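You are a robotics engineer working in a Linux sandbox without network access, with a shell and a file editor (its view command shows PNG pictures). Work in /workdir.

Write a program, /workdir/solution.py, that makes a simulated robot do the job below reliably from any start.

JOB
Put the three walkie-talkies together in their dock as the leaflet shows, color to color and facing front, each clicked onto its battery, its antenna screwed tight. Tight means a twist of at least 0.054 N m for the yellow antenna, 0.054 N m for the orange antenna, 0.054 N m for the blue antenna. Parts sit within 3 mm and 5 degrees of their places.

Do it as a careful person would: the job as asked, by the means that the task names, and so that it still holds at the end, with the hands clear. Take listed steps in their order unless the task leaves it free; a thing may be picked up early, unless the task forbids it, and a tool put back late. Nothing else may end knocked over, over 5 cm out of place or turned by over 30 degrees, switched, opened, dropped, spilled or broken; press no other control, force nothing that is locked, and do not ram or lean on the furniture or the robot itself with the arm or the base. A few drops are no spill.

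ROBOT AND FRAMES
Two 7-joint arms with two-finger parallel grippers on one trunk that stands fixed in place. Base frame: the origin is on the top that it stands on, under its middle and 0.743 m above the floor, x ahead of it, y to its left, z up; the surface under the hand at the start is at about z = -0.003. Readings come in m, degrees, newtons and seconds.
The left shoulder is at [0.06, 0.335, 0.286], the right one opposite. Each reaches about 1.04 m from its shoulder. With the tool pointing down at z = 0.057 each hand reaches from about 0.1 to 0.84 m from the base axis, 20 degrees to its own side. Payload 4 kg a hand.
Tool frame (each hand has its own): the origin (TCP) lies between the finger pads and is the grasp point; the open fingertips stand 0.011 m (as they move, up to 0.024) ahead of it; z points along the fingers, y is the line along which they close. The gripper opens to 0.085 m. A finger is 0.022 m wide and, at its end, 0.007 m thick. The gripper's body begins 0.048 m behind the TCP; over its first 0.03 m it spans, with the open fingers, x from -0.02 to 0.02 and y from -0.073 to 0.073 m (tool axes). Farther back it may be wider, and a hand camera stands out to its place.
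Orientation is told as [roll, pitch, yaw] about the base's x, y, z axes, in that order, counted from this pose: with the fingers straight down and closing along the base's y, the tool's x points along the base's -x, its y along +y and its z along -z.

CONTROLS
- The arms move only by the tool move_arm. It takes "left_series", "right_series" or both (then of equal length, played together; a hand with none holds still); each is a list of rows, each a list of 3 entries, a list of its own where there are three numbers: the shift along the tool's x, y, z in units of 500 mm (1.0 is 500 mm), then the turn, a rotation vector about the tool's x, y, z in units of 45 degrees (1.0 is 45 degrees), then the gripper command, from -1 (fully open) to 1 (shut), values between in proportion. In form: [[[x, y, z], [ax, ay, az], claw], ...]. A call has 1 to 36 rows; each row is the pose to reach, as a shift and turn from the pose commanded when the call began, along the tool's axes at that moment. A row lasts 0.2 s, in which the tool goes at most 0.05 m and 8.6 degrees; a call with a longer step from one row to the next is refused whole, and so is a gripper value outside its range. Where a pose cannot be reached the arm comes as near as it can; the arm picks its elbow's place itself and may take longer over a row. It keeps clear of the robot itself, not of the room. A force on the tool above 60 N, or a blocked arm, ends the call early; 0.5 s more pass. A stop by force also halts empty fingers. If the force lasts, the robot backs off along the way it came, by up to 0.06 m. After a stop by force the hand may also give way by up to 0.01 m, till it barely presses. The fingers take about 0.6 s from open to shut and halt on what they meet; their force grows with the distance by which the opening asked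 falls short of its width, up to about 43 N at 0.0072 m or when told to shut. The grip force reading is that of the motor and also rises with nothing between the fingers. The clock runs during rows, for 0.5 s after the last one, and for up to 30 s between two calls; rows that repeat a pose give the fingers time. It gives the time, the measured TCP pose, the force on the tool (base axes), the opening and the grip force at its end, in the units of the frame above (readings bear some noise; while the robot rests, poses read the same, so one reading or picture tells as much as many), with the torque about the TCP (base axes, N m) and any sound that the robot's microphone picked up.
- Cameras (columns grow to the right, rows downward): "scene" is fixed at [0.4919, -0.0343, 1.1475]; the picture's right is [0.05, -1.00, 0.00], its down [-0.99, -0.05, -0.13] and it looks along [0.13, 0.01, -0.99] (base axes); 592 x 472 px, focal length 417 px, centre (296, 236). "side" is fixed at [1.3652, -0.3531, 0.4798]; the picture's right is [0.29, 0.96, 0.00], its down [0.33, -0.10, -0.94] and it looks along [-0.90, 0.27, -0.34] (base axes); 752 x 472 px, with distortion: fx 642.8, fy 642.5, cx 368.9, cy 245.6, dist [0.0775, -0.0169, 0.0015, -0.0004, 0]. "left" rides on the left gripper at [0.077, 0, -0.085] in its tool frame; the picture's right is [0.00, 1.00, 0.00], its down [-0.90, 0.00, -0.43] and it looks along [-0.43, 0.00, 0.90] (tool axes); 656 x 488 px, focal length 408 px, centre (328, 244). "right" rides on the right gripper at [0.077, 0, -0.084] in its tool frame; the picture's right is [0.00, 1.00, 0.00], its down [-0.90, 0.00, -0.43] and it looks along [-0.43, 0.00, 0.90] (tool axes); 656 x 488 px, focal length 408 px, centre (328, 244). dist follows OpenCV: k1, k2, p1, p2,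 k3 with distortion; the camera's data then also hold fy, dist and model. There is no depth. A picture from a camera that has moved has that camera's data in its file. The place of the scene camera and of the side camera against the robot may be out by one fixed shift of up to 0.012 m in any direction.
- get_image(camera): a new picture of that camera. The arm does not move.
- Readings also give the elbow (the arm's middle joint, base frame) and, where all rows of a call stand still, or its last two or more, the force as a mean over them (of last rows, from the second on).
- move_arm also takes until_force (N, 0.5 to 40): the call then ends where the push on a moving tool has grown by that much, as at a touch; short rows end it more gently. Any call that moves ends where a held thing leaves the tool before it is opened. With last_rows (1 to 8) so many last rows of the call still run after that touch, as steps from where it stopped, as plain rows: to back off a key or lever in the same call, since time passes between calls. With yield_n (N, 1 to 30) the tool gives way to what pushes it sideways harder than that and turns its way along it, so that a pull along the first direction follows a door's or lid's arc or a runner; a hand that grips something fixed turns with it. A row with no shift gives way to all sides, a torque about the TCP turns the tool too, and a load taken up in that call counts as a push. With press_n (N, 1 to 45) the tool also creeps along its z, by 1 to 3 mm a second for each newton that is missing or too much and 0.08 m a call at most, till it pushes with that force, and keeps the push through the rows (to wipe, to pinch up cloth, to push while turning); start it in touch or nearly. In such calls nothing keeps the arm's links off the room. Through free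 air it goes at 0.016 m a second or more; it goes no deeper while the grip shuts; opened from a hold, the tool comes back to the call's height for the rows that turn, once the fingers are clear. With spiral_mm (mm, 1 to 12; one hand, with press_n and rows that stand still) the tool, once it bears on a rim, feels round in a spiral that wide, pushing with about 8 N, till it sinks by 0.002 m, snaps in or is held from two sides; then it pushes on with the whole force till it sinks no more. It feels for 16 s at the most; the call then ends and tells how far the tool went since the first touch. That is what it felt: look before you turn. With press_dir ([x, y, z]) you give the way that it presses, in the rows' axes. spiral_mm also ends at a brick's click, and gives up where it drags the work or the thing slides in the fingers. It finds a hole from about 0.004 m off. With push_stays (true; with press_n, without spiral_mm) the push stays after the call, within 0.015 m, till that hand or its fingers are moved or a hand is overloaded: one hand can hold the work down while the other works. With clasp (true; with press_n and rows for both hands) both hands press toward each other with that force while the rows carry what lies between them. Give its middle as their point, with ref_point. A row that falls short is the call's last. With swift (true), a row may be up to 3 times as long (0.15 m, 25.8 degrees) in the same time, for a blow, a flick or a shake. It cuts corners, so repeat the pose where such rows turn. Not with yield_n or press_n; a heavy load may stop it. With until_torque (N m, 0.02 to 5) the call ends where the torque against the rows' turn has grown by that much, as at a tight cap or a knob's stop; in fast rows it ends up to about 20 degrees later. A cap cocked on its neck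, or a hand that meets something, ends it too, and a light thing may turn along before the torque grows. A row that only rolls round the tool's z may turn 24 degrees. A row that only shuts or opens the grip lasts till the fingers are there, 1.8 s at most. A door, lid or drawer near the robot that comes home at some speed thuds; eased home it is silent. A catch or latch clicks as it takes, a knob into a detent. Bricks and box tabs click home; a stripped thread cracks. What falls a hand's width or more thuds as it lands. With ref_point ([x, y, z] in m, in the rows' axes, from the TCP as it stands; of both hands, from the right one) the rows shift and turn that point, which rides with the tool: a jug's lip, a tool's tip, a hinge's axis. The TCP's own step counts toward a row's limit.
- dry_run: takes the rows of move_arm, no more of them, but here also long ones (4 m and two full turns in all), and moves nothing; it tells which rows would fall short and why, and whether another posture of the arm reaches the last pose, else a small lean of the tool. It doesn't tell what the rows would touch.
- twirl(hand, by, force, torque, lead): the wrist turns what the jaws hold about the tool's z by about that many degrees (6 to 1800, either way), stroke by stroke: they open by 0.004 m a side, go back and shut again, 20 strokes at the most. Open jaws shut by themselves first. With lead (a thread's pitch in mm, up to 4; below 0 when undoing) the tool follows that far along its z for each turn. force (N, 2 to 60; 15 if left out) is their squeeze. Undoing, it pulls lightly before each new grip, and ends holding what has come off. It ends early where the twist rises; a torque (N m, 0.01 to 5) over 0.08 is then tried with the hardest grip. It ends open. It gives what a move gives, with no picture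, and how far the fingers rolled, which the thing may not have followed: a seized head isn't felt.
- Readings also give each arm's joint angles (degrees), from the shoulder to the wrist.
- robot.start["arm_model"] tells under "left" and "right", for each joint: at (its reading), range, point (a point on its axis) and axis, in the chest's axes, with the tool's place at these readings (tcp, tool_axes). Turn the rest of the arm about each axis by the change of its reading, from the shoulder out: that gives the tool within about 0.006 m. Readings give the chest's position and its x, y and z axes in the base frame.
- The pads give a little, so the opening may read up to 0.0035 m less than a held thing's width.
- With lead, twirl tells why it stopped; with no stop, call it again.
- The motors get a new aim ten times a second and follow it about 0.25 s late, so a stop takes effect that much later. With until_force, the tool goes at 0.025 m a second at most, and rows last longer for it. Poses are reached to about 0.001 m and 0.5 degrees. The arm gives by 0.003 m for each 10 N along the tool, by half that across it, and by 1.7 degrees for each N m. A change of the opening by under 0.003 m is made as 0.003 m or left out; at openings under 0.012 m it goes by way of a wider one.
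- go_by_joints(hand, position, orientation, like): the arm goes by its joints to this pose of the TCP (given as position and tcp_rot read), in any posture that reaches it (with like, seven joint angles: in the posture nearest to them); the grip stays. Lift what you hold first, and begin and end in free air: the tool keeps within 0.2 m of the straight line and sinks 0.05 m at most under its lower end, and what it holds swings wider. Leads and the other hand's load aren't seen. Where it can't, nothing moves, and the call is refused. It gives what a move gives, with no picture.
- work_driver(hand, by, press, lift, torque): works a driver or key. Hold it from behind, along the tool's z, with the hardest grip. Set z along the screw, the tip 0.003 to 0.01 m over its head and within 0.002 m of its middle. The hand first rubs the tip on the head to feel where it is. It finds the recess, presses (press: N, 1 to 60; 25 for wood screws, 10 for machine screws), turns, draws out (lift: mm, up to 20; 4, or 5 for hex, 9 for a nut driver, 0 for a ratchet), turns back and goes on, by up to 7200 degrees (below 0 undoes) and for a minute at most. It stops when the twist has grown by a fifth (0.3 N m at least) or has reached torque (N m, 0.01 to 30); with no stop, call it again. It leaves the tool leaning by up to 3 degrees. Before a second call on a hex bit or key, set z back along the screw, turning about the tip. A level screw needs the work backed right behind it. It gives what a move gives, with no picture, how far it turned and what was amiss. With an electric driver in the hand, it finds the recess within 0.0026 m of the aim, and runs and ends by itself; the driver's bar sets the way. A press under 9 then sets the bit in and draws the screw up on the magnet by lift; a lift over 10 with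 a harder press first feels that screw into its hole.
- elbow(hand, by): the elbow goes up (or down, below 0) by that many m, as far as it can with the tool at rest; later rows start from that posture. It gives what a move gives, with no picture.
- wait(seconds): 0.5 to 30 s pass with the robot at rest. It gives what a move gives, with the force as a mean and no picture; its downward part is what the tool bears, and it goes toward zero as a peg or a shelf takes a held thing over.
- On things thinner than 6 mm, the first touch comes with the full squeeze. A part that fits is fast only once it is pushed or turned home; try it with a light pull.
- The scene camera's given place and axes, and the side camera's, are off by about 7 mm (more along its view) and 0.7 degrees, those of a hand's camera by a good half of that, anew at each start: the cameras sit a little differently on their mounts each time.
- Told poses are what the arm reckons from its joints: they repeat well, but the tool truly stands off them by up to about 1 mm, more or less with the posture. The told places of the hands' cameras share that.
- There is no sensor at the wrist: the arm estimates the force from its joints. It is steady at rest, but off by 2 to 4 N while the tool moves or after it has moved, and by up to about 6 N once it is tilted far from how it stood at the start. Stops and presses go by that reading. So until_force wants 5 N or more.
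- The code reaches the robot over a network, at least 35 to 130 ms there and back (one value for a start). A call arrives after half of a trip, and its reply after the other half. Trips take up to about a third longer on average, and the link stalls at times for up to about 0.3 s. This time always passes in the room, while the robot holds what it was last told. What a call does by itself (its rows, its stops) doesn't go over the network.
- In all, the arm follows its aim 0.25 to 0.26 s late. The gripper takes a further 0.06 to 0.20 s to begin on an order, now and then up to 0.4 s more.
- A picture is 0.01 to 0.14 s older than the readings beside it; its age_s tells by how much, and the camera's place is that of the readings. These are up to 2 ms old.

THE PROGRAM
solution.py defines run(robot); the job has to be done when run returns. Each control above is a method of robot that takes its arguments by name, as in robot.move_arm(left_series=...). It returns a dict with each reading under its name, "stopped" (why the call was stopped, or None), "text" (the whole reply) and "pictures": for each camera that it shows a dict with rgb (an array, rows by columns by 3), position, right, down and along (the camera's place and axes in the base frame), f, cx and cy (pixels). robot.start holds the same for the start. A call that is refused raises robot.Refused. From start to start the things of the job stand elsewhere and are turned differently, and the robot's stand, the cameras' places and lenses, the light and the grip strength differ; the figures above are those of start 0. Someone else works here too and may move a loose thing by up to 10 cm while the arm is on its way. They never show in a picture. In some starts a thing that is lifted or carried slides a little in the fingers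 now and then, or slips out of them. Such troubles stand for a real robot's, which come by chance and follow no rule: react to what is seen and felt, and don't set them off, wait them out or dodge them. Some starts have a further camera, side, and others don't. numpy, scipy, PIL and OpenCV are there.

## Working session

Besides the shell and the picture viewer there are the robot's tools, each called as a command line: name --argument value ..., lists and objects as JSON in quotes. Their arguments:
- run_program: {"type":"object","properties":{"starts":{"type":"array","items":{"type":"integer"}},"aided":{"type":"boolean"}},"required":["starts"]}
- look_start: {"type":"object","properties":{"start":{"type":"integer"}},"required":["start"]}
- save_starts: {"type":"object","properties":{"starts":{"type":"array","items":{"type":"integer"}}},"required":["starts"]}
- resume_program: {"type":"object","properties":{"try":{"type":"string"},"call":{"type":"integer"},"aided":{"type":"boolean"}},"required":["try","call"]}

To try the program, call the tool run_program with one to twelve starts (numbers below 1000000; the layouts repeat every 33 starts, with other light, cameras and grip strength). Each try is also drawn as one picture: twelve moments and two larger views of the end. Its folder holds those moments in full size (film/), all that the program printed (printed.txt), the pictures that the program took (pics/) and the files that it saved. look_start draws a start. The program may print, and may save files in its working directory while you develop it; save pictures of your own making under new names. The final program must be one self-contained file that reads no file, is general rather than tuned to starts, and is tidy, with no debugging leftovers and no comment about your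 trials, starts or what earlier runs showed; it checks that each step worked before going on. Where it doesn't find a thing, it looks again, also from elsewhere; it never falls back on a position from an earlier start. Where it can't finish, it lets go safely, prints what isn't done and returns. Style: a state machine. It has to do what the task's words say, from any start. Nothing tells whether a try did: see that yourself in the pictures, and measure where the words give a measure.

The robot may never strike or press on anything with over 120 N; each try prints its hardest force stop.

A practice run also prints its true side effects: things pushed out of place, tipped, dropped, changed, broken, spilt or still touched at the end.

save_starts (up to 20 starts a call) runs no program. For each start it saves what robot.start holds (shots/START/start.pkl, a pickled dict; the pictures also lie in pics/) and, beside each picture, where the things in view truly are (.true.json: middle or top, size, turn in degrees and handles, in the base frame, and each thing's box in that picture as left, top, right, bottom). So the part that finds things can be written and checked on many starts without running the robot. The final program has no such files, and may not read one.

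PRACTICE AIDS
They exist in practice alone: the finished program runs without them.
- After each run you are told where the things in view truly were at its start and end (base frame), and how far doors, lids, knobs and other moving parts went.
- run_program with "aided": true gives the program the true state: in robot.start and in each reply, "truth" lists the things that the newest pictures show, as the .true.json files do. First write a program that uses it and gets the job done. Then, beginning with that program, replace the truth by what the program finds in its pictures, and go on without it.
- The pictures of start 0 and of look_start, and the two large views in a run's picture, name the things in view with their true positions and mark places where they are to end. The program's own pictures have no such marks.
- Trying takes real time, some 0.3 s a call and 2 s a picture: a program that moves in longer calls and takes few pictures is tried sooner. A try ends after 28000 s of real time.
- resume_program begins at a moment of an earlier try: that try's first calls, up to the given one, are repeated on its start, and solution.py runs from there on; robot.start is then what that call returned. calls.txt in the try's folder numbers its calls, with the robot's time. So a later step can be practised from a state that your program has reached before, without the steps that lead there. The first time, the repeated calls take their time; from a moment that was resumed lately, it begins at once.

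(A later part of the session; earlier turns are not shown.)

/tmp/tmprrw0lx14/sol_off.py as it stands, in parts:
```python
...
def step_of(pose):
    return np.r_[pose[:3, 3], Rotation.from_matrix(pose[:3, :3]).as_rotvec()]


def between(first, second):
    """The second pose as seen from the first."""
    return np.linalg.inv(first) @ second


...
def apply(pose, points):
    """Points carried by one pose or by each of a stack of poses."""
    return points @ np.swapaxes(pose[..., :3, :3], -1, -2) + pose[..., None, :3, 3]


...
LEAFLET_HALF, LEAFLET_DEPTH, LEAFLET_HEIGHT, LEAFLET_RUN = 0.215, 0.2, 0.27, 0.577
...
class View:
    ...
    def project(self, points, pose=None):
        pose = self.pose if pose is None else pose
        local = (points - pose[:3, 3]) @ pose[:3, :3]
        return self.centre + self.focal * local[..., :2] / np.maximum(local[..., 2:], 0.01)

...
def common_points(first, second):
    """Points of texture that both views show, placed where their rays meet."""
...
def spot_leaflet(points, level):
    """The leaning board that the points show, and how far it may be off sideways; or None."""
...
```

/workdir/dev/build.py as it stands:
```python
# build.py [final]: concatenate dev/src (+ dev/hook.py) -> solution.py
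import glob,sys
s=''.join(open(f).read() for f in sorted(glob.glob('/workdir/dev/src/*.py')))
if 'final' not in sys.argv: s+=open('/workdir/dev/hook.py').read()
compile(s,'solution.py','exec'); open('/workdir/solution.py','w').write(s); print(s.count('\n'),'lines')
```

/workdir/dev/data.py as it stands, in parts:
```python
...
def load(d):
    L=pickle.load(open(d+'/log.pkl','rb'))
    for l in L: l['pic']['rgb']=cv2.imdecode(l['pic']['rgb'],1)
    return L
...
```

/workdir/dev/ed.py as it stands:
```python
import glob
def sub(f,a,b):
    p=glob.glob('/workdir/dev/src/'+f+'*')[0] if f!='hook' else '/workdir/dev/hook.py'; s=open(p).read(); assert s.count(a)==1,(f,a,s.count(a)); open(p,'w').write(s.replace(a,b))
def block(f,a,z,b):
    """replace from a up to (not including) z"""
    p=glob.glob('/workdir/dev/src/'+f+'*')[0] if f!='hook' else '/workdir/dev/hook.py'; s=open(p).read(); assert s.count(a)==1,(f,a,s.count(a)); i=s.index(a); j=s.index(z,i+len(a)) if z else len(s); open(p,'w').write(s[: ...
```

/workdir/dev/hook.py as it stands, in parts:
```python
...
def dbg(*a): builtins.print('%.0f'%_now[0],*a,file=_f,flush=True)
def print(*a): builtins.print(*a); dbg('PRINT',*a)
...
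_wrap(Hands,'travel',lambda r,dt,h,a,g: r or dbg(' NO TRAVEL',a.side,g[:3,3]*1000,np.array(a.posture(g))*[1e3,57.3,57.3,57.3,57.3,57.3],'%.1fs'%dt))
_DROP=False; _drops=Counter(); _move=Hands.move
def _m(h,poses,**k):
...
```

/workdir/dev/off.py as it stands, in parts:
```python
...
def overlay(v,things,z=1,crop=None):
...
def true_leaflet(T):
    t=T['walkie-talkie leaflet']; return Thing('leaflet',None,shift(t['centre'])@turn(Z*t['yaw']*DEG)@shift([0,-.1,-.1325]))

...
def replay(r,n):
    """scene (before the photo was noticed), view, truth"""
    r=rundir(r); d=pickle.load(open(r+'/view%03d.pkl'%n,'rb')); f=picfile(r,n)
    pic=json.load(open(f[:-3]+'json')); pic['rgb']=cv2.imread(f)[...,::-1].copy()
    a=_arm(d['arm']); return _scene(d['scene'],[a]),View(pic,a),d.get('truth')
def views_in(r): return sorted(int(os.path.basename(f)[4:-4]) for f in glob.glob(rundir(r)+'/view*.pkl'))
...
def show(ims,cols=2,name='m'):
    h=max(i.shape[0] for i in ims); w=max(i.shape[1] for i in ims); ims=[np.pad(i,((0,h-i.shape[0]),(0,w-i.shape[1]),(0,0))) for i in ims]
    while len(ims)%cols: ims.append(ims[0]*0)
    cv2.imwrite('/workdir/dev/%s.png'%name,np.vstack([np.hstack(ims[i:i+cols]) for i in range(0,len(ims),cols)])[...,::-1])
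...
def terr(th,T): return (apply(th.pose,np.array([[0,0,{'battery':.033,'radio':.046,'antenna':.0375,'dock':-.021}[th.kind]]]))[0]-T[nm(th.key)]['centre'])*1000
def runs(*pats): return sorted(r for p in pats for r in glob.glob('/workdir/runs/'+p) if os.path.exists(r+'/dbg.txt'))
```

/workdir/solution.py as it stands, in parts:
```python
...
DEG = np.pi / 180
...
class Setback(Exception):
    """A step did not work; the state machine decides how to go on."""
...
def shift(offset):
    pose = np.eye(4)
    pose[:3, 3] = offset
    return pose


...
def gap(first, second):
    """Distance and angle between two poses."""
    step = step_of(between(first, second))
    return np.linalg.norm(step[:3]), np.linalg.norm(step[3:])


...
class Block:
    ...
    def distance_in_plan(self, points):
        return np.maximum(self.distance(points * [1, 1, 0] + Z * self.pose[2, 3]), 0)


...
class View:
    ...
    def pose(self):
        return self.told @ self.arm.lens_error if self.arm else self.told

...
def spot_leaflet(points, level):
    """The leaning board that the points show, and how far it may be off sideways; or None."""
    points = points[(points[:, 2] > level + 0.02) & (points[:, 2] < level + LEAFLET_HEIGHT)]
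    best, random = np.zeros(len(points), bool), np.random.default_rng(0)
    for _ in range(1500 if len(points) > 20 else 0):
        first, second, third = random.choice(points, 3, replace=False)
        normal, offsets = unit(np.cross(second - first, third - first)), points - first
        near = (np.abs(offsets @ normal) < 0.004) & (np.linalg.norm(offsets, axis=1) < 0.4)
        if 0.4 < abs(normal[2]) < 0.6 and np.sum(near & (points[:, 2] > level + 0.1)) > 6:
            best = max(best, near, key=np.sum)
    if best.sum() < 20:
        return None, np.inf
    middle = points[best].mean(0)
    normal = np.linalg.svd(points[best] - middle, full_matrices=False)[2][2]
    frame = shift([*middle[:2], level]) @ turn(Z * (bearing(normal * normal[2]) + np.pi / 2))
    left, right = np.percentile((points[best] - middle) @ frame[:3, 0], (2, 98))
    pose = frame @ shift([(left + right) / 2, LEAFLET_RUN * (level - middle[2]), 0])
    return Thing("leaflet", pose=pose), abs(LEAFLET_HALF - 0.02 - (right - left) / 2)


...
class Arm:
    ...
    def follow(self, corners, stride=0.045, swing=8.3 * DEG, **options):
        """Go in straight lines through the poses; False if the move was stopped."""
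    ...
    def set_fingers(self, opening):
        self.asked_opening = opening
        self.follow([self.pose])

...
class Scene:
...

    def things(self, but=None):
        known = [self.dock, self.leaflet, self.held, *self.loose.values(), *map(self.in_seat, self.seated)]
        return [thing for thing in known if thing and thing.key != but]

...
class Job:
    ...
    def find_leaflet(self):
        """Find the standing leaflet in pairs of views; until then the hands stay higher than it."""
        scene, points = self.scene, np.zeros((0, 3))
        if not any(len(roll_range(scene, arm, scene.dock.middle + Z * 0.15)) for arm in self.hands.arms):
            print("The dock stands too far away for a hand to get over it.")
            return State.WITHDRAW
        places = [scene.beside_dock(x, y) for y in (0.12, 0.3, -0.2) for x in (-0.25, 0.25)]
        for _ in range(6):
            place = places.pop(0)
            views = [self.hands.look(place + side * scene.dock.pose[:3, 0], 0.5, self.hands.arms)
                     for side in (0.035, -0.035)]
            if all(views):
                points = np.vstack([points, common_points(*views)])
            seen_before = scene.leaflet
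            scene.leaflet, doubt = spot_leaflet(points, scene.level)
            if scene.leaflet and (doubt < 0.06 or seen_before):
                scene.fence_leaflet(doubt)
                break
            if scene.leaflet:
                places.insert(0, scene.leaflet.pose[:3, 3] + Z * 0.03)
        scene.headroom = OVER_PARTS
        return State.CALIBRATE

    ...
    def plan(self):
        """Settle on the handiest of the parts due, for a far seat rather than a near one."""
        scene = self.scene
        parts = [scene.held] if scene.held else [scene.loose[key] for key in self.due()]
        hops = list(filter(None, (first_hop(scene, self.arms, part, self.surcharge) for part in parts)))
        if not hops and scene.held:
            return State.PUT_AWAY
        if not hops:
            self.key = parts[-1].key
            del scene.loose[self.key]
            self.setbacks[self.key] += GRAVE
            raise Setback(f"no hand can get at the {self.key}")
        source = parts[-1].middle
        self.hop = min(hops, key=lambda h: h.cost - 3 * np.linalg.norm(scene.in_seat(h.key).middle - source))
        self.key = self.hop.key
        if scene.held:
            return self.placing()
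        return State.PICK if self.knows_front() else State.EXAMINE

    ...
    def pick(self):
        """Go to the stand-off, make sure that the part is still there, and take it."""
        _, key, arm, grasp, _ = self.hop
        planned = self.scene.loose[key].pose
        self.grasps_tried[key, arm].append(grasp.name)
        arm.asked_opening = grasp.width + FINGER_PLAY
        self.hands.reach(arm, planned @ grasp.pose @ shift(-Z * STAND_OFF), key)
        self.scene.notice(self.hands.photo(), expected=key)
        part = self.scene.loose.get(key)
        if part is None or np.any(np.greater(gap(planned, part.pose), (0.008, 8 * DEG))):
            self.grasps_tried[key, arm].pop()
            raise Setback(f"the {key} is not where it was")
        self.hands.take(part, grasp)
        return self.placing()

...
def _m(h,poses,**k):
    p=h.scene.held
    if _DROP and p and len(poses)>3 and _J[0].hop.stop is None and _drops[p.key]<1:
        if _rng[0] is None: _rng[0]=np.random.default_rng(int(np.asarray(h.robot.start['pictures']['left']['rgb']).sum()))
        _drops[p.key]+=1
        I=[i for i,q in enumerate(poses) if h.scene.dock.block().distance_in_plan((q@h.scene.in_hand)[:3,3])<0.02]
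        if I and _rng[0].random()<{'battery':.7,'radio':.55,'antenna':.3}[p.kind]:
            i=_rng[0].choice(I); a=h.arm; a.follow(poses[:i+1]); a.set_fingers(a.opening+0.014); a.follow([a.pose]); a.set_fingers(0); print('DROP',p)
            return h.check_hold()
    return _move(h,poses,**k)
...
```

View /workdir/dev/m.png

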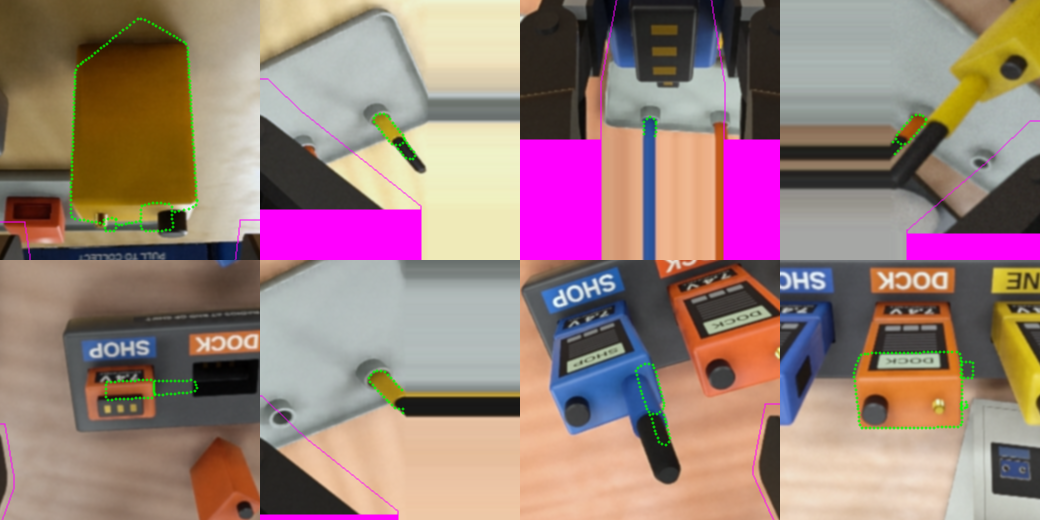

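```bash
cd /workdir && cat > /tmp/lf.py <<'E'
from off import *
ims=[]
for r in runs('025*','026*'):
    seg=open(r+'/dbg.txt').read().split('== FIND_LEAFLET')[1].split('== ')[0]
    calls=[int(l.split()[2]) for l in seg.splitlines() if '   . ' in l]
    N=[n for n in views_in(r) if calls[0]<n<=calls[-1]+1]; R=[replay(r,n) for n in N]; V=[x[1] for x in R]; s=R[0][0]
    T=pickle.load(open(r+'/view%03d.pkl'%views_in(r)[-1],'rb'))['truth']; tl=true_leaflet(T)
    P=np.vstack([common_points(*V[i:i+2]) for i in range(0,len(V),2)]); L,doubt=spot_leaflet(P,s.level)
    Q=apply(np.linalg.inv(tl.pose),P); on=(np.abs(Q[:,1]-LEAFLET_RUN*Q[:,2])<.015)&(Q[:,2]>.02)&(np.abs(Q[:,0])<.25)
    print(r[-8:],len(V),'doubt %.0f'%(doubt*1000),'err',step_of(between(tl.pose,L.pose))[[0,1,5]]*[1000,1000,57],on.sum(),np.percentile(Q[on,0],(0,2,10,90,98,100))*1000)
    if doubt>.05 and len(ims)<6:
        im=overlay(V[-1],[])
        for q in V[-1].project(P[on]): cv2.circle(im,tuple(q.astype(int).tolist()),3,(0,255,0),-1)
        ims.append(cv2.resize(im,None,fx=.6,fy=.6,interpolation=cv2.INTER_AREA))
show(ims,3)
E
dev/py /tmp/lf.py
```

```text
start166 2 doubt 19 err [17.62  2.69 -0.71] 189 [-192.02 -157.49 -100.75  163.04  193.64  203.91]
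start167 2 doubt 9 err [-16.51  -5.72  -1.13] 257 [-224.93 -203.04 -169.37  124.41  170.26  193.52]
start168 2 doubt 8 err [ 4.97 -0.13 -0.42] 170 [-186.65 -181.04 -120.17  171.21  192.52  205.67]
start170 2 doubt 7 err [-3.14 -0.5   0.81] 165 [-219.52 -192.59 -154.48  171.15  184.14  207.32]
start171 2 doubt 57 err [-0.36 -0.53 -0.26] 144 [-150.33 -137.86 -119.12  108.55  137.61  157.16]
start172 2 doubt 25 err [-32.79   2.73  -0.22] 149 [-206.65 -202.04 -165.48  109.37  136.98  154.98]
start174 2 doubt 15 err [10.76  8.66 -0.05] 61 [-201.05 -169.06  -37.87  185.86  190.67  193.94]
start176 2 doubt 32 err [-20.6    5.73  -0.25] 306 [-188.84 -183.17 -127.86  115.81  151.27  201.05]
start177 2 doubt 8 err [-1.83 -4.31  0.15] 273 [-212.51 -187.57  -75.63  159.67  188.78  196.23]
start179 2 doubt 6 err [ 3.2   0.35 -0.57] 193 [-190.66 -183.42 -129.9   172.82  192.07  198.14]
start204 2 doubt 45 err [27.04  0.27 -0.95] 169 [-140.95 -121.34  -54.32  157.97  178.22  192.9 ]
start237 4 doubt 59 err [-36.1    3.21   0.03] 223 [-195.98 -173.21 -159.07   40.27  100.91  193.63]
start181 2 doubt 7 err [ 1.18 -7.95  1.4 ] 179 [-200.74 -188.94 -125.45  165.87  187.27  199.5 ]
start182 2 doubt 6 err [3.91 6.22 0.44] 170 [-192.53 -187.67 -125.39  166.23  191.62  192.52]
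start183 2 doubt 4 err [ 6.89 -1.94 -0.79] 135 [-190.09 -182.47 -131.09  191.05  200.09  211.72]
start184 2 doubt 21 err [12.5   1.98  0.31] 314 [-174.89 -161.39  -99.89  163.83  186.17  214.58]
start187 4 doubt 65 err [51.86  1.71  1.03] 332 [-157.85  -99.3   -44.48  145.84  179.15  194.32]
start188 2 doubt 6 err [-3.94  0.45  0.12] 87 [-194.12 -192.86 -132.77  149.02  190.17  217.43]
start193 2 doubt 13 err [ 6.78  2.14 -0.55] 202 [-197.   -164.14 -120.05  181.62  189.31  191.96]
start194 2 doubt 33 err [ 5.44  0.42 -0.76] 201 [-200.65 -155.   -103.1   114.14  169.15  191.61]
start195 2 doubt 5 err [-2.62 -2.67  0.46] 224 [-213.93 -193.51 -123.85  130.59  186.59  191.71]
start198 2 doubt 55 err [42.01 -1.04  0.07] 182 [-101.45  -97.87  -36.77  139.05  187.75  204.3 ]
start199 2 doubt 19 err [11.76  1.77  0.35] 181 [-195.41 -163.96  -62.02  159.53  187.57  188.49]
start200 2 doubt 1 err [ 0.11 -4.9  -0.97] 219 [-211.24 -193.1  -153.05  157.48  194.84  207.91]
```

View /workdir/dev/m.png

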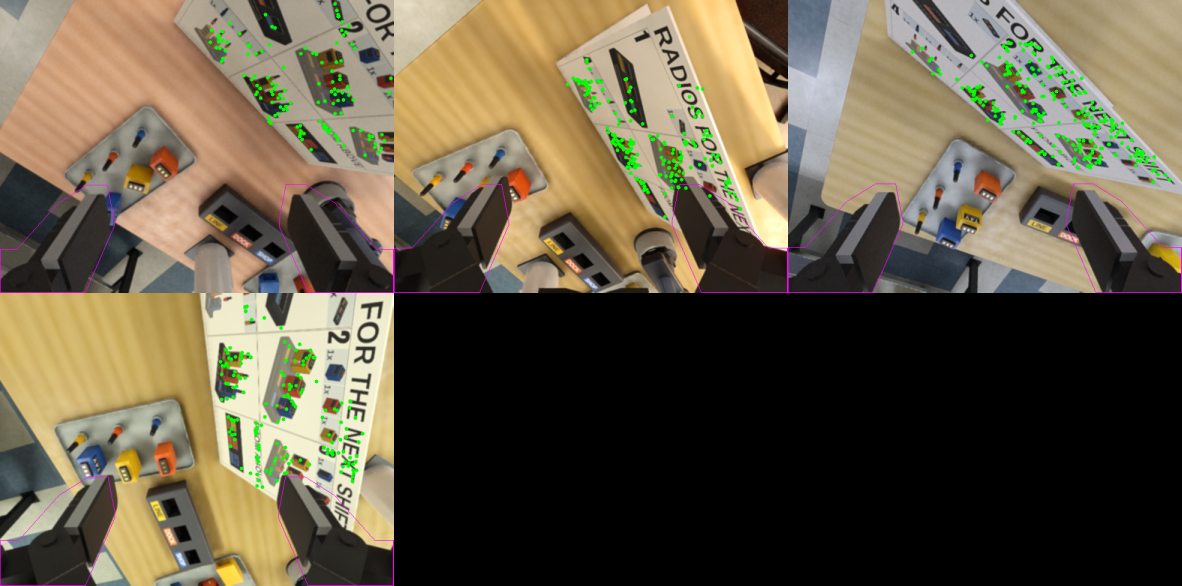

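```bash
cd /workdir && cat > /tmp/e7.py <<'E'
from ed import *
sub('30','''np.percentile((points[best] - middle) @ frame[:3, 0], (2, 98))''','''np.sort((points[best] - middle) @ frame[:3, 0])[[1, -2]]''')
sub('80','''(doubt < 0.06 or seen_before)''','''(doubt < 0.025 or seen_before)''')
sub('80','''scene.leaflet.pose[:3, 3] + Z * 0.03)''','''scene.leaflet.middle - Z * 0.09)''')
sub('80','''        """Settle on the handiest of the parts due, for a far seat rather than a near one."""''','''        """Settle on a part: one that lies on the dock, else a handy one, for a far seat if it may be."""''')
sub('80','''        source = parts[-1].middle
''','''        hops = [hop for hop in hops if scene.lies_on_dock(hop.key)] or hops
        source = parts[-1].middle
''')
sub('50','''    def things(self, but=None):''','''    def lies_on_dock(self, key):
        return key in self.loose and self.dock.block().distance_in_plan(self.loose[key].middle) == 0

    def things(self, but=None):''')
sub('80','''        if part is None or np.any(np.greater(gap(planned, part.pose), (0.008, 8 * DEG))):
            self.grasps_tried[key, arm].pop()
            raise Setback(f"the {key} is not where it was")
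''','''        if part is None:
            raise Setback(f"the {key} is no longer there")
        if np.any(np.greater(gap(planned, part.pose), (0.008, 8 * DEG))):
            self.grasps_tried[key, arm].pop()
            raise Setback(f"the {key} is not quite where it was")
''')
sub('hook',"{'battery':.7,'radio':.55,'antenna':.3}","{'battery':.6,'radio':.45,'antenna':.45}")
sub('hook',"a.set_fingers(a.opening+0.014); a.follow([a.pose]); a.set_fingers(0); print('DROP',p)","a.set_fingers(a.opening+0.014); a.follow([shift(Z*.02)@a.pose]); a.set_fingers(0); dbg('PRINT DROP',p)")
E
dev/py /tmp/e7.py; dev/py /tmp/lf.py | cut -c1-48 | paste - - ; python3 dev/build.py && sed -i 's/^_DROP=False/_DROP=True/' solution.py && python3 -c "import solution" && rm -f dbg.txt
```

```text
start166 2 doubt 3 err [ 5.06  2.85 -0.71] 189 [	start167 2 doubt 6 err [-20.32  -5.64  -1.13] 25
start168 2 doubt 5 err [ 2.72 -0.12 -0.42] 170 [	start170 2 doubt 6 err [-3.89 -0.51  0.81] 165 [
start171 2 doubt 48 err [ 6.62 -0.56 -0.26] 144 	start172 2 doubt 18 err [-28.26   2.71  -0.22] 1
start174 2 doubt 12 err [ 8.24  8.66 -0.05] 61 [	start176 2 doubt 14 err [-7.81  5.68 -0.25] 306 
start177 2 doubt 3 err [-5.85 -4.32  0.15] 273 [	start179 2 doubt 2 err [ 4.13  0.34 -0.57] 193 [
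start204 2 doubt 33 err [20.3   0.38 -0.95] 169 	start237 4 doubt 41 err [-41.83   3.21   0.03] 2
start181 2 doubt 2 err [-1.92 -8.02  1.4 ] 179 [	start182 2 doubt 3 err [0.95 6.2  0.44] 170 [-19
start183 2 doubt 4 err [ 7.3  -1.95 -0.79] 135 [	start184 2 doubt 16 err [9.9  1.97 0.31] 314 [-1
start187 4 doubt 27 err [25.48  1.23  1.03] 332 	start188 2 doubt 4 err [-2.26  0.46  0.12] 87 [-
start193 2 doubt 2 err [-2.02  2.23 -0.55] 202 [	start194 2 doubt 2 err [-5.05  0.56 -0.76] 201 [
start195 2 doubt 0 err [-3.59 -2.68  0.46] 224 [	start198 2 doubt 44 err [50.02 -1.04  0.07] 182 
start199 2 doubt 3 err [-3.04  1.68  0.35] 181 [	start200 2 doubt 8 err [-7.77 -4.77 -0.97] 219 [
1970 linesTraceback (most recent call last):
  File "/tmp/lf.py", line 15, in <module>
    show(ims,3)
    ~~~~^^^^^^^
  File "/workdir/dev/off.py", line 88, in show
    h=max(i.shape[0] for i in ims); w=max(i.shape[1] for i in ims); ims=[np.pad(i,((0,h-i.shape[0]),(0,w-i.shape[1]),(0,0))) for i in ims]
ValueError: max() iterable argument is empty
```

run_program --starts '[181,182,183,184,187,188,193,194,198,201,202,203]' --aided true

```text
start 181: the program ran to its end; ended at 1322 s after 708 calls; force stops 0; side effects: none; picture: runs/027_start181/film.png
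truly, at the start (base frame, m): yellow battery middle [0.678, -0.255, 0.028], turned 109.0 degrees; orange battery middle [0.587, -0.283, 0.028], turned 123.0 degrees; blue battery middle [0.728, -0.19, 0.028], turned 123.0 degrees; yellow walkie-talkie middle [0.243, 0.1, 0.041], turned 133.0 degrees; yellow antenna middle [0.773, -0.256, 0.032], turned 123.0 degrees; orange walkie-talkie middle [0.264, 0.202, 0.041], turned 133.0 degrees; orange antenna middle [0.702, -0.303, 0.032], turned 123.0 degrees; blue walkie-talkie middle [0.367, 0.217, 0.041], turned 133.0 degrees; blue antenna middle [0.631, -0.35, 0.032], turned 123.0 degrees; walkie-talkie leaflet middle [0.388, -0.491, 0.123], turned 130.0 degrees; walkie-talkie dock middle [0.411, -0.061, 0.012], turned 131.0 degrees; battery tray middle [0.677, -0.266, -0.001], turned 123.0 degrees; walkie-talkie tray middle [0.285, 0.18, -0.003], turned 133.0 degrees
truly, at the end (base frame, m): yellow battery middle [0.469, -0.128, 0.038], turned 130.0 degrees; orange battery middle [0.411, -0.061, 0.038], turned 130.0 degrees; blue battery middle [0.353, 0.005, 0.038], turned 130.0 degrees; yellow walkie-talkie middle [0.469, -0.128, 0.109], turned 130.0 degrees; yellow antenna middle [0.478, -0.139, 0.182], turned -166.0 degrees; orange walkie-talkie middle [0.411, -0.061, 0.109], turned 130.0 degrees; orange antenna middle [0.42, -0.073, 0.182], turned -77.0 degrees; blue walkie-talkie middle [0.353, 0.005, 0.109], turned 130.0 degrees; blue antenna middle [0.363, -0.006, 0.182], turned 105.0 degrees; walkie-talkie leaflet middle [0.388, -0.491, 0.123], turned 130.0 degrees
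insert: the blue battery slipped out of the grasp
insert: the yellow radio slipped out of the grasp
insert: the blue radio slipped out of the grasp
pick: the yellow radio is no longer there
pick: the yellow radio is no longer there
pick: the blue radio slipped out of the grasp
pick: the yellow radio is no longer there
insert: the yellow radio slipped out of the grasp
insert: the yellow radio slipped out of the grasp
set_down: the yellow radio slipped out of the grasp
insert: the blue antenna slipped out of the grasp
The orange antenna holds a twist of 0.25 N m.
The yellow antenna holds a twist of 0.16 N m.
The blue antenna holds a twist of 0.19 N m.
All three walkie-talkies are assembled.
sim 1322 real 1669 cpu 184

start 182: the program ran to its end; ended at 980 s after 565 calls; force stops 0; side effects: none; picture: runs/027_start182/film.png
truly, at the start (base frame, m): yellow battery middle [0.68, -0.208, 0.036], turned 85.0 degrees; orange battery middle [0.611, -0.247, 0.036], turned 139.0 degrees; blue battery middle [0.749, -0.127, 0.036], turned -4.0 degrees; yellow walkie-talkie middle [0.19, 0.157, 0.019], turned -83.0 degrees; yellow antenna middle [0.784, -0.172, 0.041], turned 139.0 degrees; orange walkie-talkie middle [0.246, 0.235, 0.049], turned 122.0 degrees; orange antenna middle [0.727, -0.236, 0.041], turned 139.0 degrees; blue walkie-talkie middle [0.35, 0.23, 0.049], turned 122.0 degrees; blue antenna middle [0.671, -0.3, 0.041], turned 139.0 degrees; walkie-talkie leaflet middle [0.434, -0.446, 0.132], turned 135.0 degrees; walkie-talkie dock middle [0.446, -0.039, 0.02], turned 135.0 degrees; battery tray middle [0.694, -0.206, 0.007], turned 139.0 degrees; walkie-talkie tray middle [0.262, 0.21, 0.005], turned 122.0 degrees
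truly, at the end (base frame, m): yellow battery middle [0.509, -0.101, 0.046], turned 134.0 degrees; orange battery middle [0.446, -0.04, 0.046], turned 135.0 degrees; blue battery middle [0.383, 0.022, 0.046], turned 134.0 degrees; yellow walkie-talkie middle [0.509, -0.101, 0.117], turned 134.0 degrees; yellow antenna middle [0.519, -0.112, 0.191], turned -147.0 degrees; orange walkie-talkie middle [0.446, -0.04, 0.117], turned 135.0 degrees; orange antenna middle [0.457, -0.05, 0.191], turned -119.0 degrees; blue walkie-talkie middle [0.383, 0.022, 0.117], turned 134.0 degrees; blue antenna middle [0.394, 0.011, 0.191], turned -119.0 degrees; walkie-talkie leaflet middle [0.434, -0.446, 0.132], turned 135.0 degrees
insert: the orange battery slipped out of the grasp
insert: the yellow battery slipped out of the grasp
insert: the blue battery slipped out of the grasp
insert: the blue radio slipped out of the grasp
insert: the yellow radio slipped out of the grasp
insert: the blue antenna slipped out of the grasp
The blue antenna holds a twist of 0.18 N m.
The orange antenna holds a twist of 0.18 N m.
The yellow antenna holds a twist of 0.10 N m.
All three walkie-talkies are assembled.
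sim 980 real 1302 cpu 86

start 183: the program ran to its end; ended at 960 s after 540 calls; force stops 0; side effects: wt radio2 on the floor; picture: runs/027_start183/film.png
truly, at the start (base frame, m): yellow battery middle [0.695, -0.206, 0.034], turned 10.0 degrees; orange battery middle [0.607, -0.264, 0.034], turned 136.0 degrees; blue battery middle [0.724, -0.141, 0.034], turned 136.0 degrees; yellow walkie-talkie middle [0.195, 0.067, 0.047], turned 148.0 degrees; yellow antenna middle [0.782, -0.196, 0.039], turned 136.0 degrees; orange walkie-talkie middle [0.19, 0.17, 0.047], turned 148.0 degrees; orange antenna middle [0.723, -0.257, 0.039], turned 136.0 degrees; blue walkie-talkie middle [0.286, 0.21, 0.047], turned 148.0 degrees; blue antenna middle [0.665, -0.319, 0.039], turned 136.0 degrees; walkie-talkie leaflet middle [0.436, -0.441, 0.13], turned 124.0 degrees; walkie-talkie dock middle [0.406, -0.073, 0.018], turned 140.0 degrees; walkie-talkie tray middle [0.215, 0.154, 0.003], turned 148.0 degrees; battery tray middle [0.691, -0.226, 0.005], turned 136.0 degrees
truly, at the end (base frame, m): yellow battery middle [0.473, -0.129, 0.044], turned 139.0 degrees; orange battery middle [0.406, -0.073, 0.044], turned 140.0 degrees; blue battery middle [0.338, -0.017, 0.044], turned 140.0 degrees; yellow walkie-talkie middle [0.473, -0.129, 0.115], turned 139.0 degrees; yellow antenna middle [0.485, -0.139, 0.189], turned 177.0 degrees; orange walkie-talkie middle [0.406, -0.073, 0.115], turned 140.0 degrees; orange antenna middle [0.417, -0.083, 0.189], turned -62.0 degrees; blue walkie-talkie middle [0.801, 0.243, -0.727], turned -133.0 degrees; blue antenna middle [0.669, -0.321, 0.039], turned 138.0 degrees; walkie-talkie leaflet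 middle [0.436, -0.441, 0.13], turned 124.0 degrees
insert: the orange battery slipped out of the grasp
insert: the yellow battery slipped out of the grasp
insert: the blue battery slipped out of the grasp
set_down: the blue battery slipped out of the grasp
insert: the yellow radio slipped out of the grasp
insert: the orange radio slipped out of the grasp
insert: the blue radio slipped out of the grasp
The blue radio is nowhere to be seen.
set_down: the orange radio slipped out of the grasp
The orange antenna holds a twist of 0.12 N m.
The yellow antenna holds a twist of 0.11 N m.
Not done: blue radio, blue antenna.
sim 960 real 1201 cpu 84

start 184: the program ran to its end; ended at 943 s after 535 calls; force stops 0; side effects: none; picture: runs/027_start184/film.png
truly, at the start (base frame, m): yellow battery middle [0.57, -0.131, 0.033], turned 82.0 degrees; orange battery middle [0.486, -0.118, 0.033], turned 82.0 degrees; blue battery middle [0.651, -0.161, 0.033], turned 139.0 degrees; yellow walkie-talkie middle [0.463, 0.423, 0.016], turned 18.0 degrees; yellow antenna middle [0.642, -0.222, 0.037], turned 82.0 degrees; orange walkie-talkie middle [0.575, 0.47, 0.016], turned -177.0 degrees; orange antenna middle [0.558, -0.21, 0.037], turned 82.0 degrees; blue walkie-talkie middle [0.643, 0.458, 0.046], turned 102.0 degrees; blue antenna middle [0.474, -0.198, 0.037], turned 82.0 degrees; walkie-talkie dock middle [0.51, 0.12, 0.017], turned 85.0 degrees; walkie-talkie leaflet middle [0.278, -0.227, 0.128], turned 90.0 degrees; battery tray middle [0.564, -0.165, 0.004], turned 82.0 degrees
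truly, at the end (base frame, m): yellow battery middle [0.503, 0.032, 0.043], turned 84.0 degrees; orange battery middle [0.51, 0.12, 0.043], turned 84.0 degrees; blue battery middle [0.517, 0.207, 0.043], turned 84.0 degrees; yellow walkie-talkie middle [0.503, 0.032, 0.114], turned 84.0 degrees; yellow antenna middle [0.501, 0.017, 0.188], turned -138.0 degrees; orange walkie-talkie middle [0.51, 0.12, 0.114], turned 84.0 degrees; orange antenna middle [0.508, 0.105, 0.188], turned -170.0 degrees; blue walkie-talkie middle [0.517, 0.207, 0.114], turned 84.0 degrees; blue antenna middle [0.515, 0.192, 0.188], turned -56.0 degrees
insert: the yellow battery slipped out of the grasp
insert: the orange radio slipped out of the grasp
insert: the yellow radio slipped out of the grasp
insert: the blue antenna slipped out of the grasp
The blue antenna holds a twist of 0.17 N m.
insert: the orange antenna slipped out of the grasp
The orange antenna holds a twist of 0.13 N m.
insert: the yellow antenna slipped out of the grasp
The yellow antenna holds a twist of 0.11 N m.
All three walkie-talkies are assembled.
sim 943 real 1263 cpu 95

start 187: the program ran to its end; ended at 829 s after 456 calls; force stops 0; side effects: none; picture: runs/027_start187/film.png
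truly, at the start (base frame, m): yellow battery middle [0.67, -0.14, 0.036], turned -41.0 degrees; orange battery middle [0.601, -0.221, 0.036], turned 130.0 degrees; blue battery middle [0.731, -0.11, 0.036], turned 130.0 degrees; yellow walkie-talkie middle [0.202, 0.129, 0.049], turned 149.0 degrees; yellow antenna middle [0.783, -0.171, 0.041], turned 130.0 degrees; orange walkie-talkie middle [0.194, 0.233, 0.049], turned 149.0 degrees; orange antenna middle [0.718, -0.226, 0.041], turned 130.0 degrees; blue walkie-talkie middle [0.286, 0.3, 0.019], turned 58.0 degrees; blue antenna middle [0.653, -0.282, 0.041], turned 130.0 degrees; walkie-talkie leaflet middle [0.498, -0.445, 0.132], turned 123.0 degrees; walkie-talkie dock middle [0.421, -0.046, 0.02], turned 138.0 degrees; walkie-talkie tray middle [0.22, 0.218, 0.005], turned 149.0 degrees; battery tray middle [0.689, -0.192, 0.007], turned 130.0 degrees
truly, at the end (base frame, m): yellow battery middle [0.487, -0.104, 0.046], turned 138.0 degrees; orange battery middle [0.422, -0.046, 0.046], turned 137.0 degrees; blue battery middle [0.356, 0.013, 0.046], turned 137.0 degrees; yellow walkie-talkie middle [0.38, -0.187, 0.015], turned 153.0 degrees; yellow antenna middle [0.783, -0.171, 0.041], turned 131.0 degrees; orange walkie-talkie middle [0.422, -0.046, 0.117], turned 137.0 degrees; orange antenna middle [0.433, -0.056, 0.191], turned -81.0 degrees; blue walkie-talkie middle [0.356, 0.013, 0.117], turned 138.0 degrees; blue antenna middle [0.367, 0.003, 0.191], turned 158.0 degrees
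insert: the orange battery slipped out of the grasp
insert: the blue battery slipped out of the grasp
insert: the yellow radio slipped out of the grasp
insert: the blue radio slipped out of the grasp
plan: no hand can get at the yellow radio
plan: no hand can get at the yellow radio
plan: no hand can get at the yellow radio
pick: the blue antenna is not quite where it was
The blue antenna holds a twist of 0.15 N m.
insert: the orange antenna slipped out of the grasp
The orange antenna holds a twist of 0.16 N m.
Not done: yellow radio, yellow antenna.
sim 829 real 1093 cpu 97

start 188: the program ran to its end; ended at 740 s after 426 calls; force stops 0; side effects: none; picture: runs/027_start188/film.png
truly, at the start (base frame, m): yellow battery middle [0.602, -0.181, 0.036], turned 137.0 degrees; orange battery middle [0.545, -0.244, 0.036], turned 137.0 degrees; blue battery middle [0.637, -0.121, 0.036], turned 89.0 degrees; yellow walkie-talkie middle [0.234, 0.066, 0.049], turned 147.0 degrees; yellow antenna middle [0.719, -0.173, 0.041], turned 137.0 degrees; orange walkie-talkie middle [0.229, 0.17, 0.049], turned 147.0 degrees; orange antenna middle [0.661, -0.236, 0.041], turned 137.0 degrees; blue walkie-talkie middle [0.32, 0.195, 0.019], turned 138.0 degrees; blue antenna middle [0.603, -0.298, 0.041], turned 137.0 degrees; walkie-talkie leaflet middle [0.321, -0.463, 0.132], turned 140.0 degrees; walkie-talkie dock middle [0.416, -0.08, 0.02], turned 136.0 degrees; walkie-talkie tray middle [0.254, 0.153, 0.005], turned 147.0 degrees; battery tray middle [0.628, -0.205, 0.007], turned 137.0 degrees
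truly, at the end (base frame, m): yellow battery middle [0.489, -0.151, 0.046], turned 136.0 degrees; orange battery middle [0.427, -0.09, 0.046], turned 136.0 degrees; blue battery middle [0.362, -0.028, 0.046], turned 135.0 degrees; yellow walkie-talkie middle [0.489, -0.151, 0.117], turned 136.0 degrees; yellow antenna middle [0.555, -0.193, 0.027], turned -34.0 degrees; orange walkie-talkie middle [0.34, -0.12, 0.015], turned -138.0 degrees; orange antenna middle [0.661, -0.236, 0.041], turned 137.0 degrees; blue walkie-talkie middle [0.362, -0.028, 0.117], turned 134.0 degrees; blue antenna middle [0.373, -0.039, 0.191], turned -48.0 degrees; walkie-talkie leaflet middle [0.321, -0.463, 0.132], turned 140.0 degrees
insert: the blue battery slipped out of the grasp
insert: the orange battery slipped out of the grasp
insert: the yellow battery slipped out of the grasp
insert: the yellow radio slipped out of the grasp
pick: the orange radio is not quite where it was
insert: the orange radio slipped out of the grasp
insert: the dock is not where it was
plan: no hand can get at the orange radio
plan: no hand can get at the orange radio
The blue antenna holds a twist of 0.11 N m.
insert: the yellow antenna slipped out of the grasp
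plan: no hand can get at the yellow antenna
plan: no hand can get at the yellow antenna
plan: no hand can get at the yellow antenna
Not done: orange radio, yellow antenna, orange antenna.
sim 740 real 1026 cpu 106

start 193: the program ran to its end; ended at 874 s after 477 calls; force stops 0; side effects: none; picture: runs/027_start193/film.png
truly, at the start (base frame, m): yellow battery middle [0.666, -0.16, 0.031], turned 129.0 degrees; orange battery middle [0.592, -0.199, 0.031], turned 46.0 degrees; blue battery middle [0.733, -0.106, 0.031], turned 129.0 degrees; yellow walkie-talkie middle [0.222, 0.187, 0.044], turned 129.0 degrees; yellow antenna middle [0.783, -0.168, 0.035], turned 129.0 degrees; orange walkie-talkie middle [0.25, 0.288, 0.044], turned 129.0 degrees; orange antenna middle [0.717, -0.222, 0.035], turned 129.0 degrees; blue walkie-talkie middle [0.354, 0.295, 0.044], turned 129.0 degrees; blue antenna middle [0.651, -0.275, 0.035], turned 129.0 degrees; walkie-talkie dock middle [0.434, 0.004, 0.015], turned 132.0 degrees; walkie-talkie leaflet middle [0.507, -0.414, 0.126], turned 135.0 degrees; walkie-talkie tray middle [0.269, 0.265, 0.0], turned 129.0 degrees
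truly, at the end (base frame, m): yellow battery middle [0.493, -0.061, 0.041], turned 131.0 degrees; orange battery middle [0.434, 0.004, 0.041], turned 131.0 degrees; blue battery middle [0.374, 0.07, 0.041], turned 132.0 degrees; yellow walkie-talkie middle [0.493, -0.061, 0.112], turned 131.0 degrees; yellow antenna middle [0.503, -0.072, 0.186], turned -134.0 degrees; orange walkie-talkie middle [0.434, 0.004, 0.112], turned 131.0 degrees; orange antenna middle [0.444, -0.007, 0.186], turned -65.0 degrees; blue walkie-talkie middle [0.374, 0.07, 0.112], turned 132.0 degrees; blue antenna middle [0.37, -0.043, 0.02], turned -31.0 degrees
insert: the yellow battery slipped out of the grasp
insert: the blue battery slipped out of the grasp
insert: the blue radio slipped out of the grasp
insert: the blue antenna slipped out of the grasp
The orange antenna holds a twist of 0.26 N m.
insert: the yellow antenna slipped out of the grasp
The yellow antenna holds a twist of 0.18 N m.
pick: the blue antenna is not quite where it was
plan: no hand can get at the blue antenna
pick: the blue antenna is no longer there
plan: no hand can get at the blue antenna
Not done: blue antenna.
sim 874 real 1122 cpu 97

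start 194: the program ran to its end; ended at 878 s after 496 calls; force stops 0; side effects: none; picture: runs/027_start194/film.png
truly, at the start (base frame, m): yellow battery middle [0.563, -0.057, 0.029], turned 88.0 degrees; orange battery middle [0.478, -0.054, 0.029], turned 88.0 degrees; blue battery middle [0.648, -0.059, 0.029], turned 88.0 degrees; yellow walkie-talkie middle [0.415, 0.481, 0.042], turned 92.0 degrees; yellow antenna middle [0.646, -0.139, 0.033], turned 88.0 degrees; orange walkie-talkie middle [0.482, 0.537, 0.012], turned -60.0 degrees; orange antenna middle [0.561, -0.137, 0.033], turned 88.0 degrees; blue walkie-talkie middle [0.584, 0.489, 0.042], turned 92.0 degrees; blue antenna middle [0.476, -0.134, 0.033], turned 88.0 degrees; walkie-talkie dock middle [0.465, 0.219, 0.013], turned 94.0 degrees; battery tray middle [0.562, -0.092, 0.0], turned 88.0 degrees; walkie-talkie leaflet middle [0.225, -0.06, 0.125], turned 98.0 degrees
truly, at the end (base frame, m): yellow battery middle [0.472, 0.131, 0.039], turned 94.0 degrees; orange battery middle [0.465, 0.219, 0.039], turned 93.0 degrees; blue battery middle [0.458, 0.307, 0.039], turned 93.0 degrees; yellow walkie-talkie middle [0.472, 0.131, 0.11], turned 95.0 degrees; yellow antenna middle [0.348, 0.103, -0.001], turned 85.0 degrees; orange walkie-talkie middle [0.465, 0.219, 0.11], turned 93.0 degrees; orange antenna middle [0.465, 0.204, 0.184], turned -129.0 degrees; blue walkie-talkie middle [0.458, 0.307, 0.11], turned 93.0 degrees; blue antenna middle [0.459, 0.292, 0.184], turned 151.0 degrees
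insert: the orange battery slipped out of the grasp
insert: the blue battery slipped out of the grasp
insert: the orange radio slipped out of the grasp
The blue antenna holds a twist of 0.19 N m.
The orange antenna holds a twist of 0.19 N m.
insert: the yellow antenna slipped out of the grasp
plan: no hand can get at the yellow antenna
plan: no hand can get at the yellow antenna
plan: no hand can get at the yellow antenna
Not done: yellow antenna.
sim 878 real 1164 cpu 107

start 198: the program ran to its end; ended at 1008 s after 574 calls; force stops 0; side effects: none; picture: runs/027_start198/film.png
truly, at the start (base frame, m): yellow battery middle [0.6, -0.092, 0.034], turned 133.0 degrees; orange battery middle [0.537, -0.149, 0.034], turned 133.0 degrees; blue battery middle [0.673, -0.061, 0.034], turned -50.0 degrees; yellow walkie-talkie middle [0.199, 0.109, 0.017], turned -125.0 degrees; yellow antenna middle [0.716, -0.093, 0.038], turned 133.0 degrees; orange walkie-talkie middle [0.201, 0.208, 0.017], turned 60.0 degrees; orange antenna middle [0.654, -0.15, 0.038], turned 133.0 degrees; blue walkie-talkie middle [0.287, 0.266, 0.047], turned 146.0 degrees; blue antenna middle [0.591, -0.208, 0.038], turned 133.0 degrees; walkie-talkie leaflet middle [0.471, -0.409, 0.129], turned 128.0 degrees; walkie-talkie dock middle [0.402, 0.023, 0.018], turned 136.0 degrees; walkie-talkie tray middle [0.214, 0.213, 0.003], turned 146.0 degrees; battery tray middle [0.623, -0.117, 0.005], turned 133.0 degrees
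truly, at the end (base frame, m): yellow battery middle [0.466, -0.039, 0.044], turned 136.0 degrees; orange battery middle [0.402, 0.023, 0.044], turned 135.0 degrees; blue battery middle [0.339, 0.084, 0.044], turned 135.0 degrees; yellow walkie-talkie middle [0.466, -0.039, 0.115], turned 136.0 degrees; yellow antenna middle [0.174, -0.206, 0.004], turned -32.0 degrees; orange walkie-talkie middle [0.402, 0.023, 0.115], turned 135.0 degrees; orange antenna middle [0.413, 0.012, 0.188], turned -103.0 degrees; blue walkie-talkie middle [0.339, 0.084, 0.115], turned 135.0 degrees; blue antenna middle [0.349, 0.073, 0.188], turned 100.0 degrees
insert: the blue battery slipped out of the grasp
insert: the yellow battery slipped out of the grasp
insert: the blue radio slipped out of the grasp
insert: the blue antenna slipped out of the grasp
insert: the orange antenna slipped out of the grasp
The orange antenna holds a twist of 0.21 N m.
insert: the yellow antenna slipped out of the grasp
The blue antenna holds a twist of 0.13 N m.
plan: no hand can get at the yellow antenna
set_down: the yellow antenna can't be set down at the place chosen
set_down: the yellow antenna can't be set down at the place chosen
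set_down: the yellow antenna can't be set down at the place chosen
set_down: the yellow antenna can't be set down at the place chosen
set_down: the yellow antenna can't be set down at the place chosen
set_down: the yellow antenna can't be set down at the place chosen
set_down: the yellow antenna can't be set down at the place chosen
set_down: the yellow antenna can't be set down at the place chosen
set_down: the yellow antenna can't be set down at the place chosen
Not done: yellow antenna.
sim 1008 real 1344 cpu 126

start 201: the program ran to its end; ended at 1000 s after 536 calls; force stops 0; side effects: none; picture: runs/027_start201/film.png
truly, at the start (base frame, m): yellow battery middle [0.647, -0.181, 0.028], turned 128.0 degrees; orange battery middle [0.586, -0.23, 0.028], turned 122.0 degrees; blue battery middle [0.706, -0.136, 0.028], turned -146.0 degrees; yellow walkie-talkie middle [0.267, 0.117, 0.011], turned 134.0 degrees; yellow antenna middle [0.773, -0.207, 0.032], turned 122.0 degrees; orange walkie-talkie middle [0.292, 0.215, 0.011], turned 27.0 degrees; orange antenna middle [0.701, -0.252, 0.032], turned 122.0 degrees; blue walkie-talkie middle [0.377, 0.245, 0.041], turned 133.0 degrees; blue antenna middle [0.629, -0.298, 0.032], turned 122.0 degrees; walkie-talkie leaflet middle [0.431, -0.448, 0.123], turned 122.0 degrees; walkie-talkie dock middle [0.445, -0.044, 0.012], turned 133.0 degrees; walkie-talkie tray middle [0.294, 0.209, -0.003], turned 133.0 degrees; battery tray middle [0.677, -0.214, -0.001], turned 122.0 degrees
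truly, at the end (base frame, m): yellow battery middle [0.505, -0.108, 0.038], turned 132.0 degrees; orange battery middle [0.445, -0.044, 0.038], turned 132.0 degrees; blue battery middle [0.385, 0.021, 0.038], turned 132.0 degrees; yellow walkie-talkie middle [0.505, -0.108, 0.109], turned 131.0 degrees; yellow antenna middle [0.515, -0.12, 0.182], turned -158.0 degrees; orange walkie-talkie middle [0.445, -0.044, 0.109], turned 132.0 degrees; orange antenna middle [0.455, -0.055, 0.182], turned -131.0 degrees; blue walkie-talkie middle [0.385, 0.021, 0.109], turned 132.0 degrees; blue antenna middle [0.395, 0.01, 0.182], turned 144.0 degrees; walkie-talkie leaflet middle [0.431, -0.448, 0.123], turned 122.0 degrees
insert: the orange battery slipped out of the grasp
insert: the yellow radio slipped out of the grasp
pick: the orange radio is not quite where it was
insert: the orange radio slipped out of the grasp
The blue antenna holds a twist of 0.13 N m.
insert: the orange antenna slipped out of the grasp
The orange antenna holds a twist of 0.19 N m.
insert: the yellow antenna slipped out of the grasp
The yellow antenna holds a twist of 0.16 N m.
All three walkie-talkies are assembled.
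sim 1000 real 1282 cpu 85

start 202: the program ran to its end; ended at 852 s after 499 calls; force stops 0; side effects: none; picture: runs/027_start202/film.png
truly, at the start (base frame, m): yellow battery middle [0.627, -0.223, 0.03], turned 133.0 degrees; orange battery middle [0.565, -0.281, 0.03], turned 133.0 degrees; blue battery middle [0.674, -0.158, 0.03], turned 123.0 degrees; yellow walkie-talkie middle [0.211, 0.136, 0.043], turned 132.0 degrees; yellow antenna middle [0.744, -0.223, 0.034], turned 133.0 degrees; orange walkie-talkie middle [0.234, 0.237, 0.043], turned 132.0 degrees; orange antenna middle [0.682, -0.281, 0.034], turned 133.0 degrees; blue walkie-talkie middle [0.337, 0.25, 0.043], turned 132.0 degrees; blue antenna middle [0.62, -0.339, 0.034], turned 133.0 degrees; walkie-talkie leaflet middle [0.438, -0.473, 0.125], turned 123.0 degrees; walkie-talkie dock middle [0.405, -0.076, 0.014], turned 132.0 degrees; battery tray middle [0.651, -0.248, 0.001], turned 133.0 degrees
truly, at the end (base frame, m): yellow battery middle [0.464, -0.141, 0.04], turned 131.0 degrees; orange battery middle [0.405, -0.076, 0.04], turned 131.0 degrees; blue battery middle [0.347, -0.01, 0.04], turned 132.0 degrees; yellow walkie-talkie middle [0.464, -0.141, 0.111], turned 131.0 degrees; yellow antenna middle [0.474, -0.153, 0.184], turned -137.0 degrees; orange walkie-talkie middle [0.405, -0.076, 0.111], turned 131.0 degrees; orange antenna middle [0.415, -0.087, 0.184], turned 145.0 degrees; blue walkie-talkie middle [0.347, -0.01, 0.111], turned 132.0 degrees; blue antenna middle [0.325, -0.239, 0.0], turned 154.0 degrees; walkie-talkie leaflet middle [0.438, -0.473, 0.125], turned 123.0 degrees
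insert: the blue battery slipped out of the grasp
insert: the orange battery slipped out of the grasp
insert: the yellow battery slipped out of the grasp
insert: the yellow radio slipped out of the grasp
insert: the orange radio slipped out of the grasp
insert: the blue antenna slipped out of the grasp
The orange antenna holds a twist of 0.11 N m.
The yellow antenna holds a twist of 0.12 N m.
plan: no hand can get at the blue antenna
plan: no hand can get at the blue antenna
plan: no hand can get at the blue antenna
Not done: blue antenna.
sim 852 real 1134 cpu 108

start 203: the program ran to its end; ended at 790 s after 477 calls; force stops 0; side effects: none; picture: runs/027_start203/film.png
truly, at the start (base frame, m): yellow battery middle [0.645, -0.157, 0.032], turned -51.0 degrees; orange battery middle [0.56, -0.211, 0.032], turned 134.0 degrees; blue battery middle [0.682, -0.093, 0.032], turned 134.0 degrees; yellow walkie-talkie middle [0.194, 0.104, 0.045], turned 140.0 degrees; yellow antenna middle [0.738, -0.15, 0.036], turned 134.0 degrees; orange walkie-talkie middle [0.202, 0.207, 0.045], turned 140.0 degrees; orange antenna middle [0.677, -0.21, 0.036], turned 134.0 degrees; blue walkie-talkie middle [0.302, 0.235, 0.045], turned 140.0 degrees; blue antenna middle [0.616, -0.269, 0.036], turned 134.0 degrees; walkie-talkie leaflet middle [0.393, -0.458, 0.127], turned 131.0 degrees; walkie-talkie dock middle [0.407, -0.066, 0.016], turned 141.0 degrees; walkie-talkie tray middle [0.225, 0.188, 0.001], turned 140.0 degrees; battery tray middle [0.645, -0.177, 0.003], turned 134.0 degrees
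truly, at the end (base frame, m): yellow battery middle [0.475, -0.122, 0.042], turned 139.0 degrees; orange battery middle [0.407, -0.066, 0.042], turned 139.0 degrees; blue battery middle [0.339, -0.011, 0.042], turned 139.0 degrees; yellow walkie-talkie middle [0.475, -0.122, 0.113], turned 139.0 degrees; yellow antenna middle [0.486, -0.132, 0.187], turned -152.0 degrees; orange walkie-talkie middle [0.407, -0.066, 0.113], turned 139.0 degrees; orange antenna middle [0.418, -0.076, 0.187], turned -158.0 degrees; blue walkie-talkie middle [0.339, -0.011, 0.113], turned 139.0 degrees; blue antenna middle [0.35, -0.02, 0.187], turned 164.0 degrees; walkie-talkie leaflet middle [0.393, -0.458, 0.127], turned 131.0 degrees
insert: the blue battery slipped out of the grasp
insert: the orange radio slipped out of the grasp
insert: the blue radio slipped out of the grasp
The blue antenna holds a twist of 0.17 N m.
The orange antenna holds a twist of 0.10 N m.
insert: the yellow antenna slipped out of the grasp
The yellow antenna holds a twist of 0.10 N m.
All three walkie-talkies are assembled.
sim 790 real 1050 cpu 64
```

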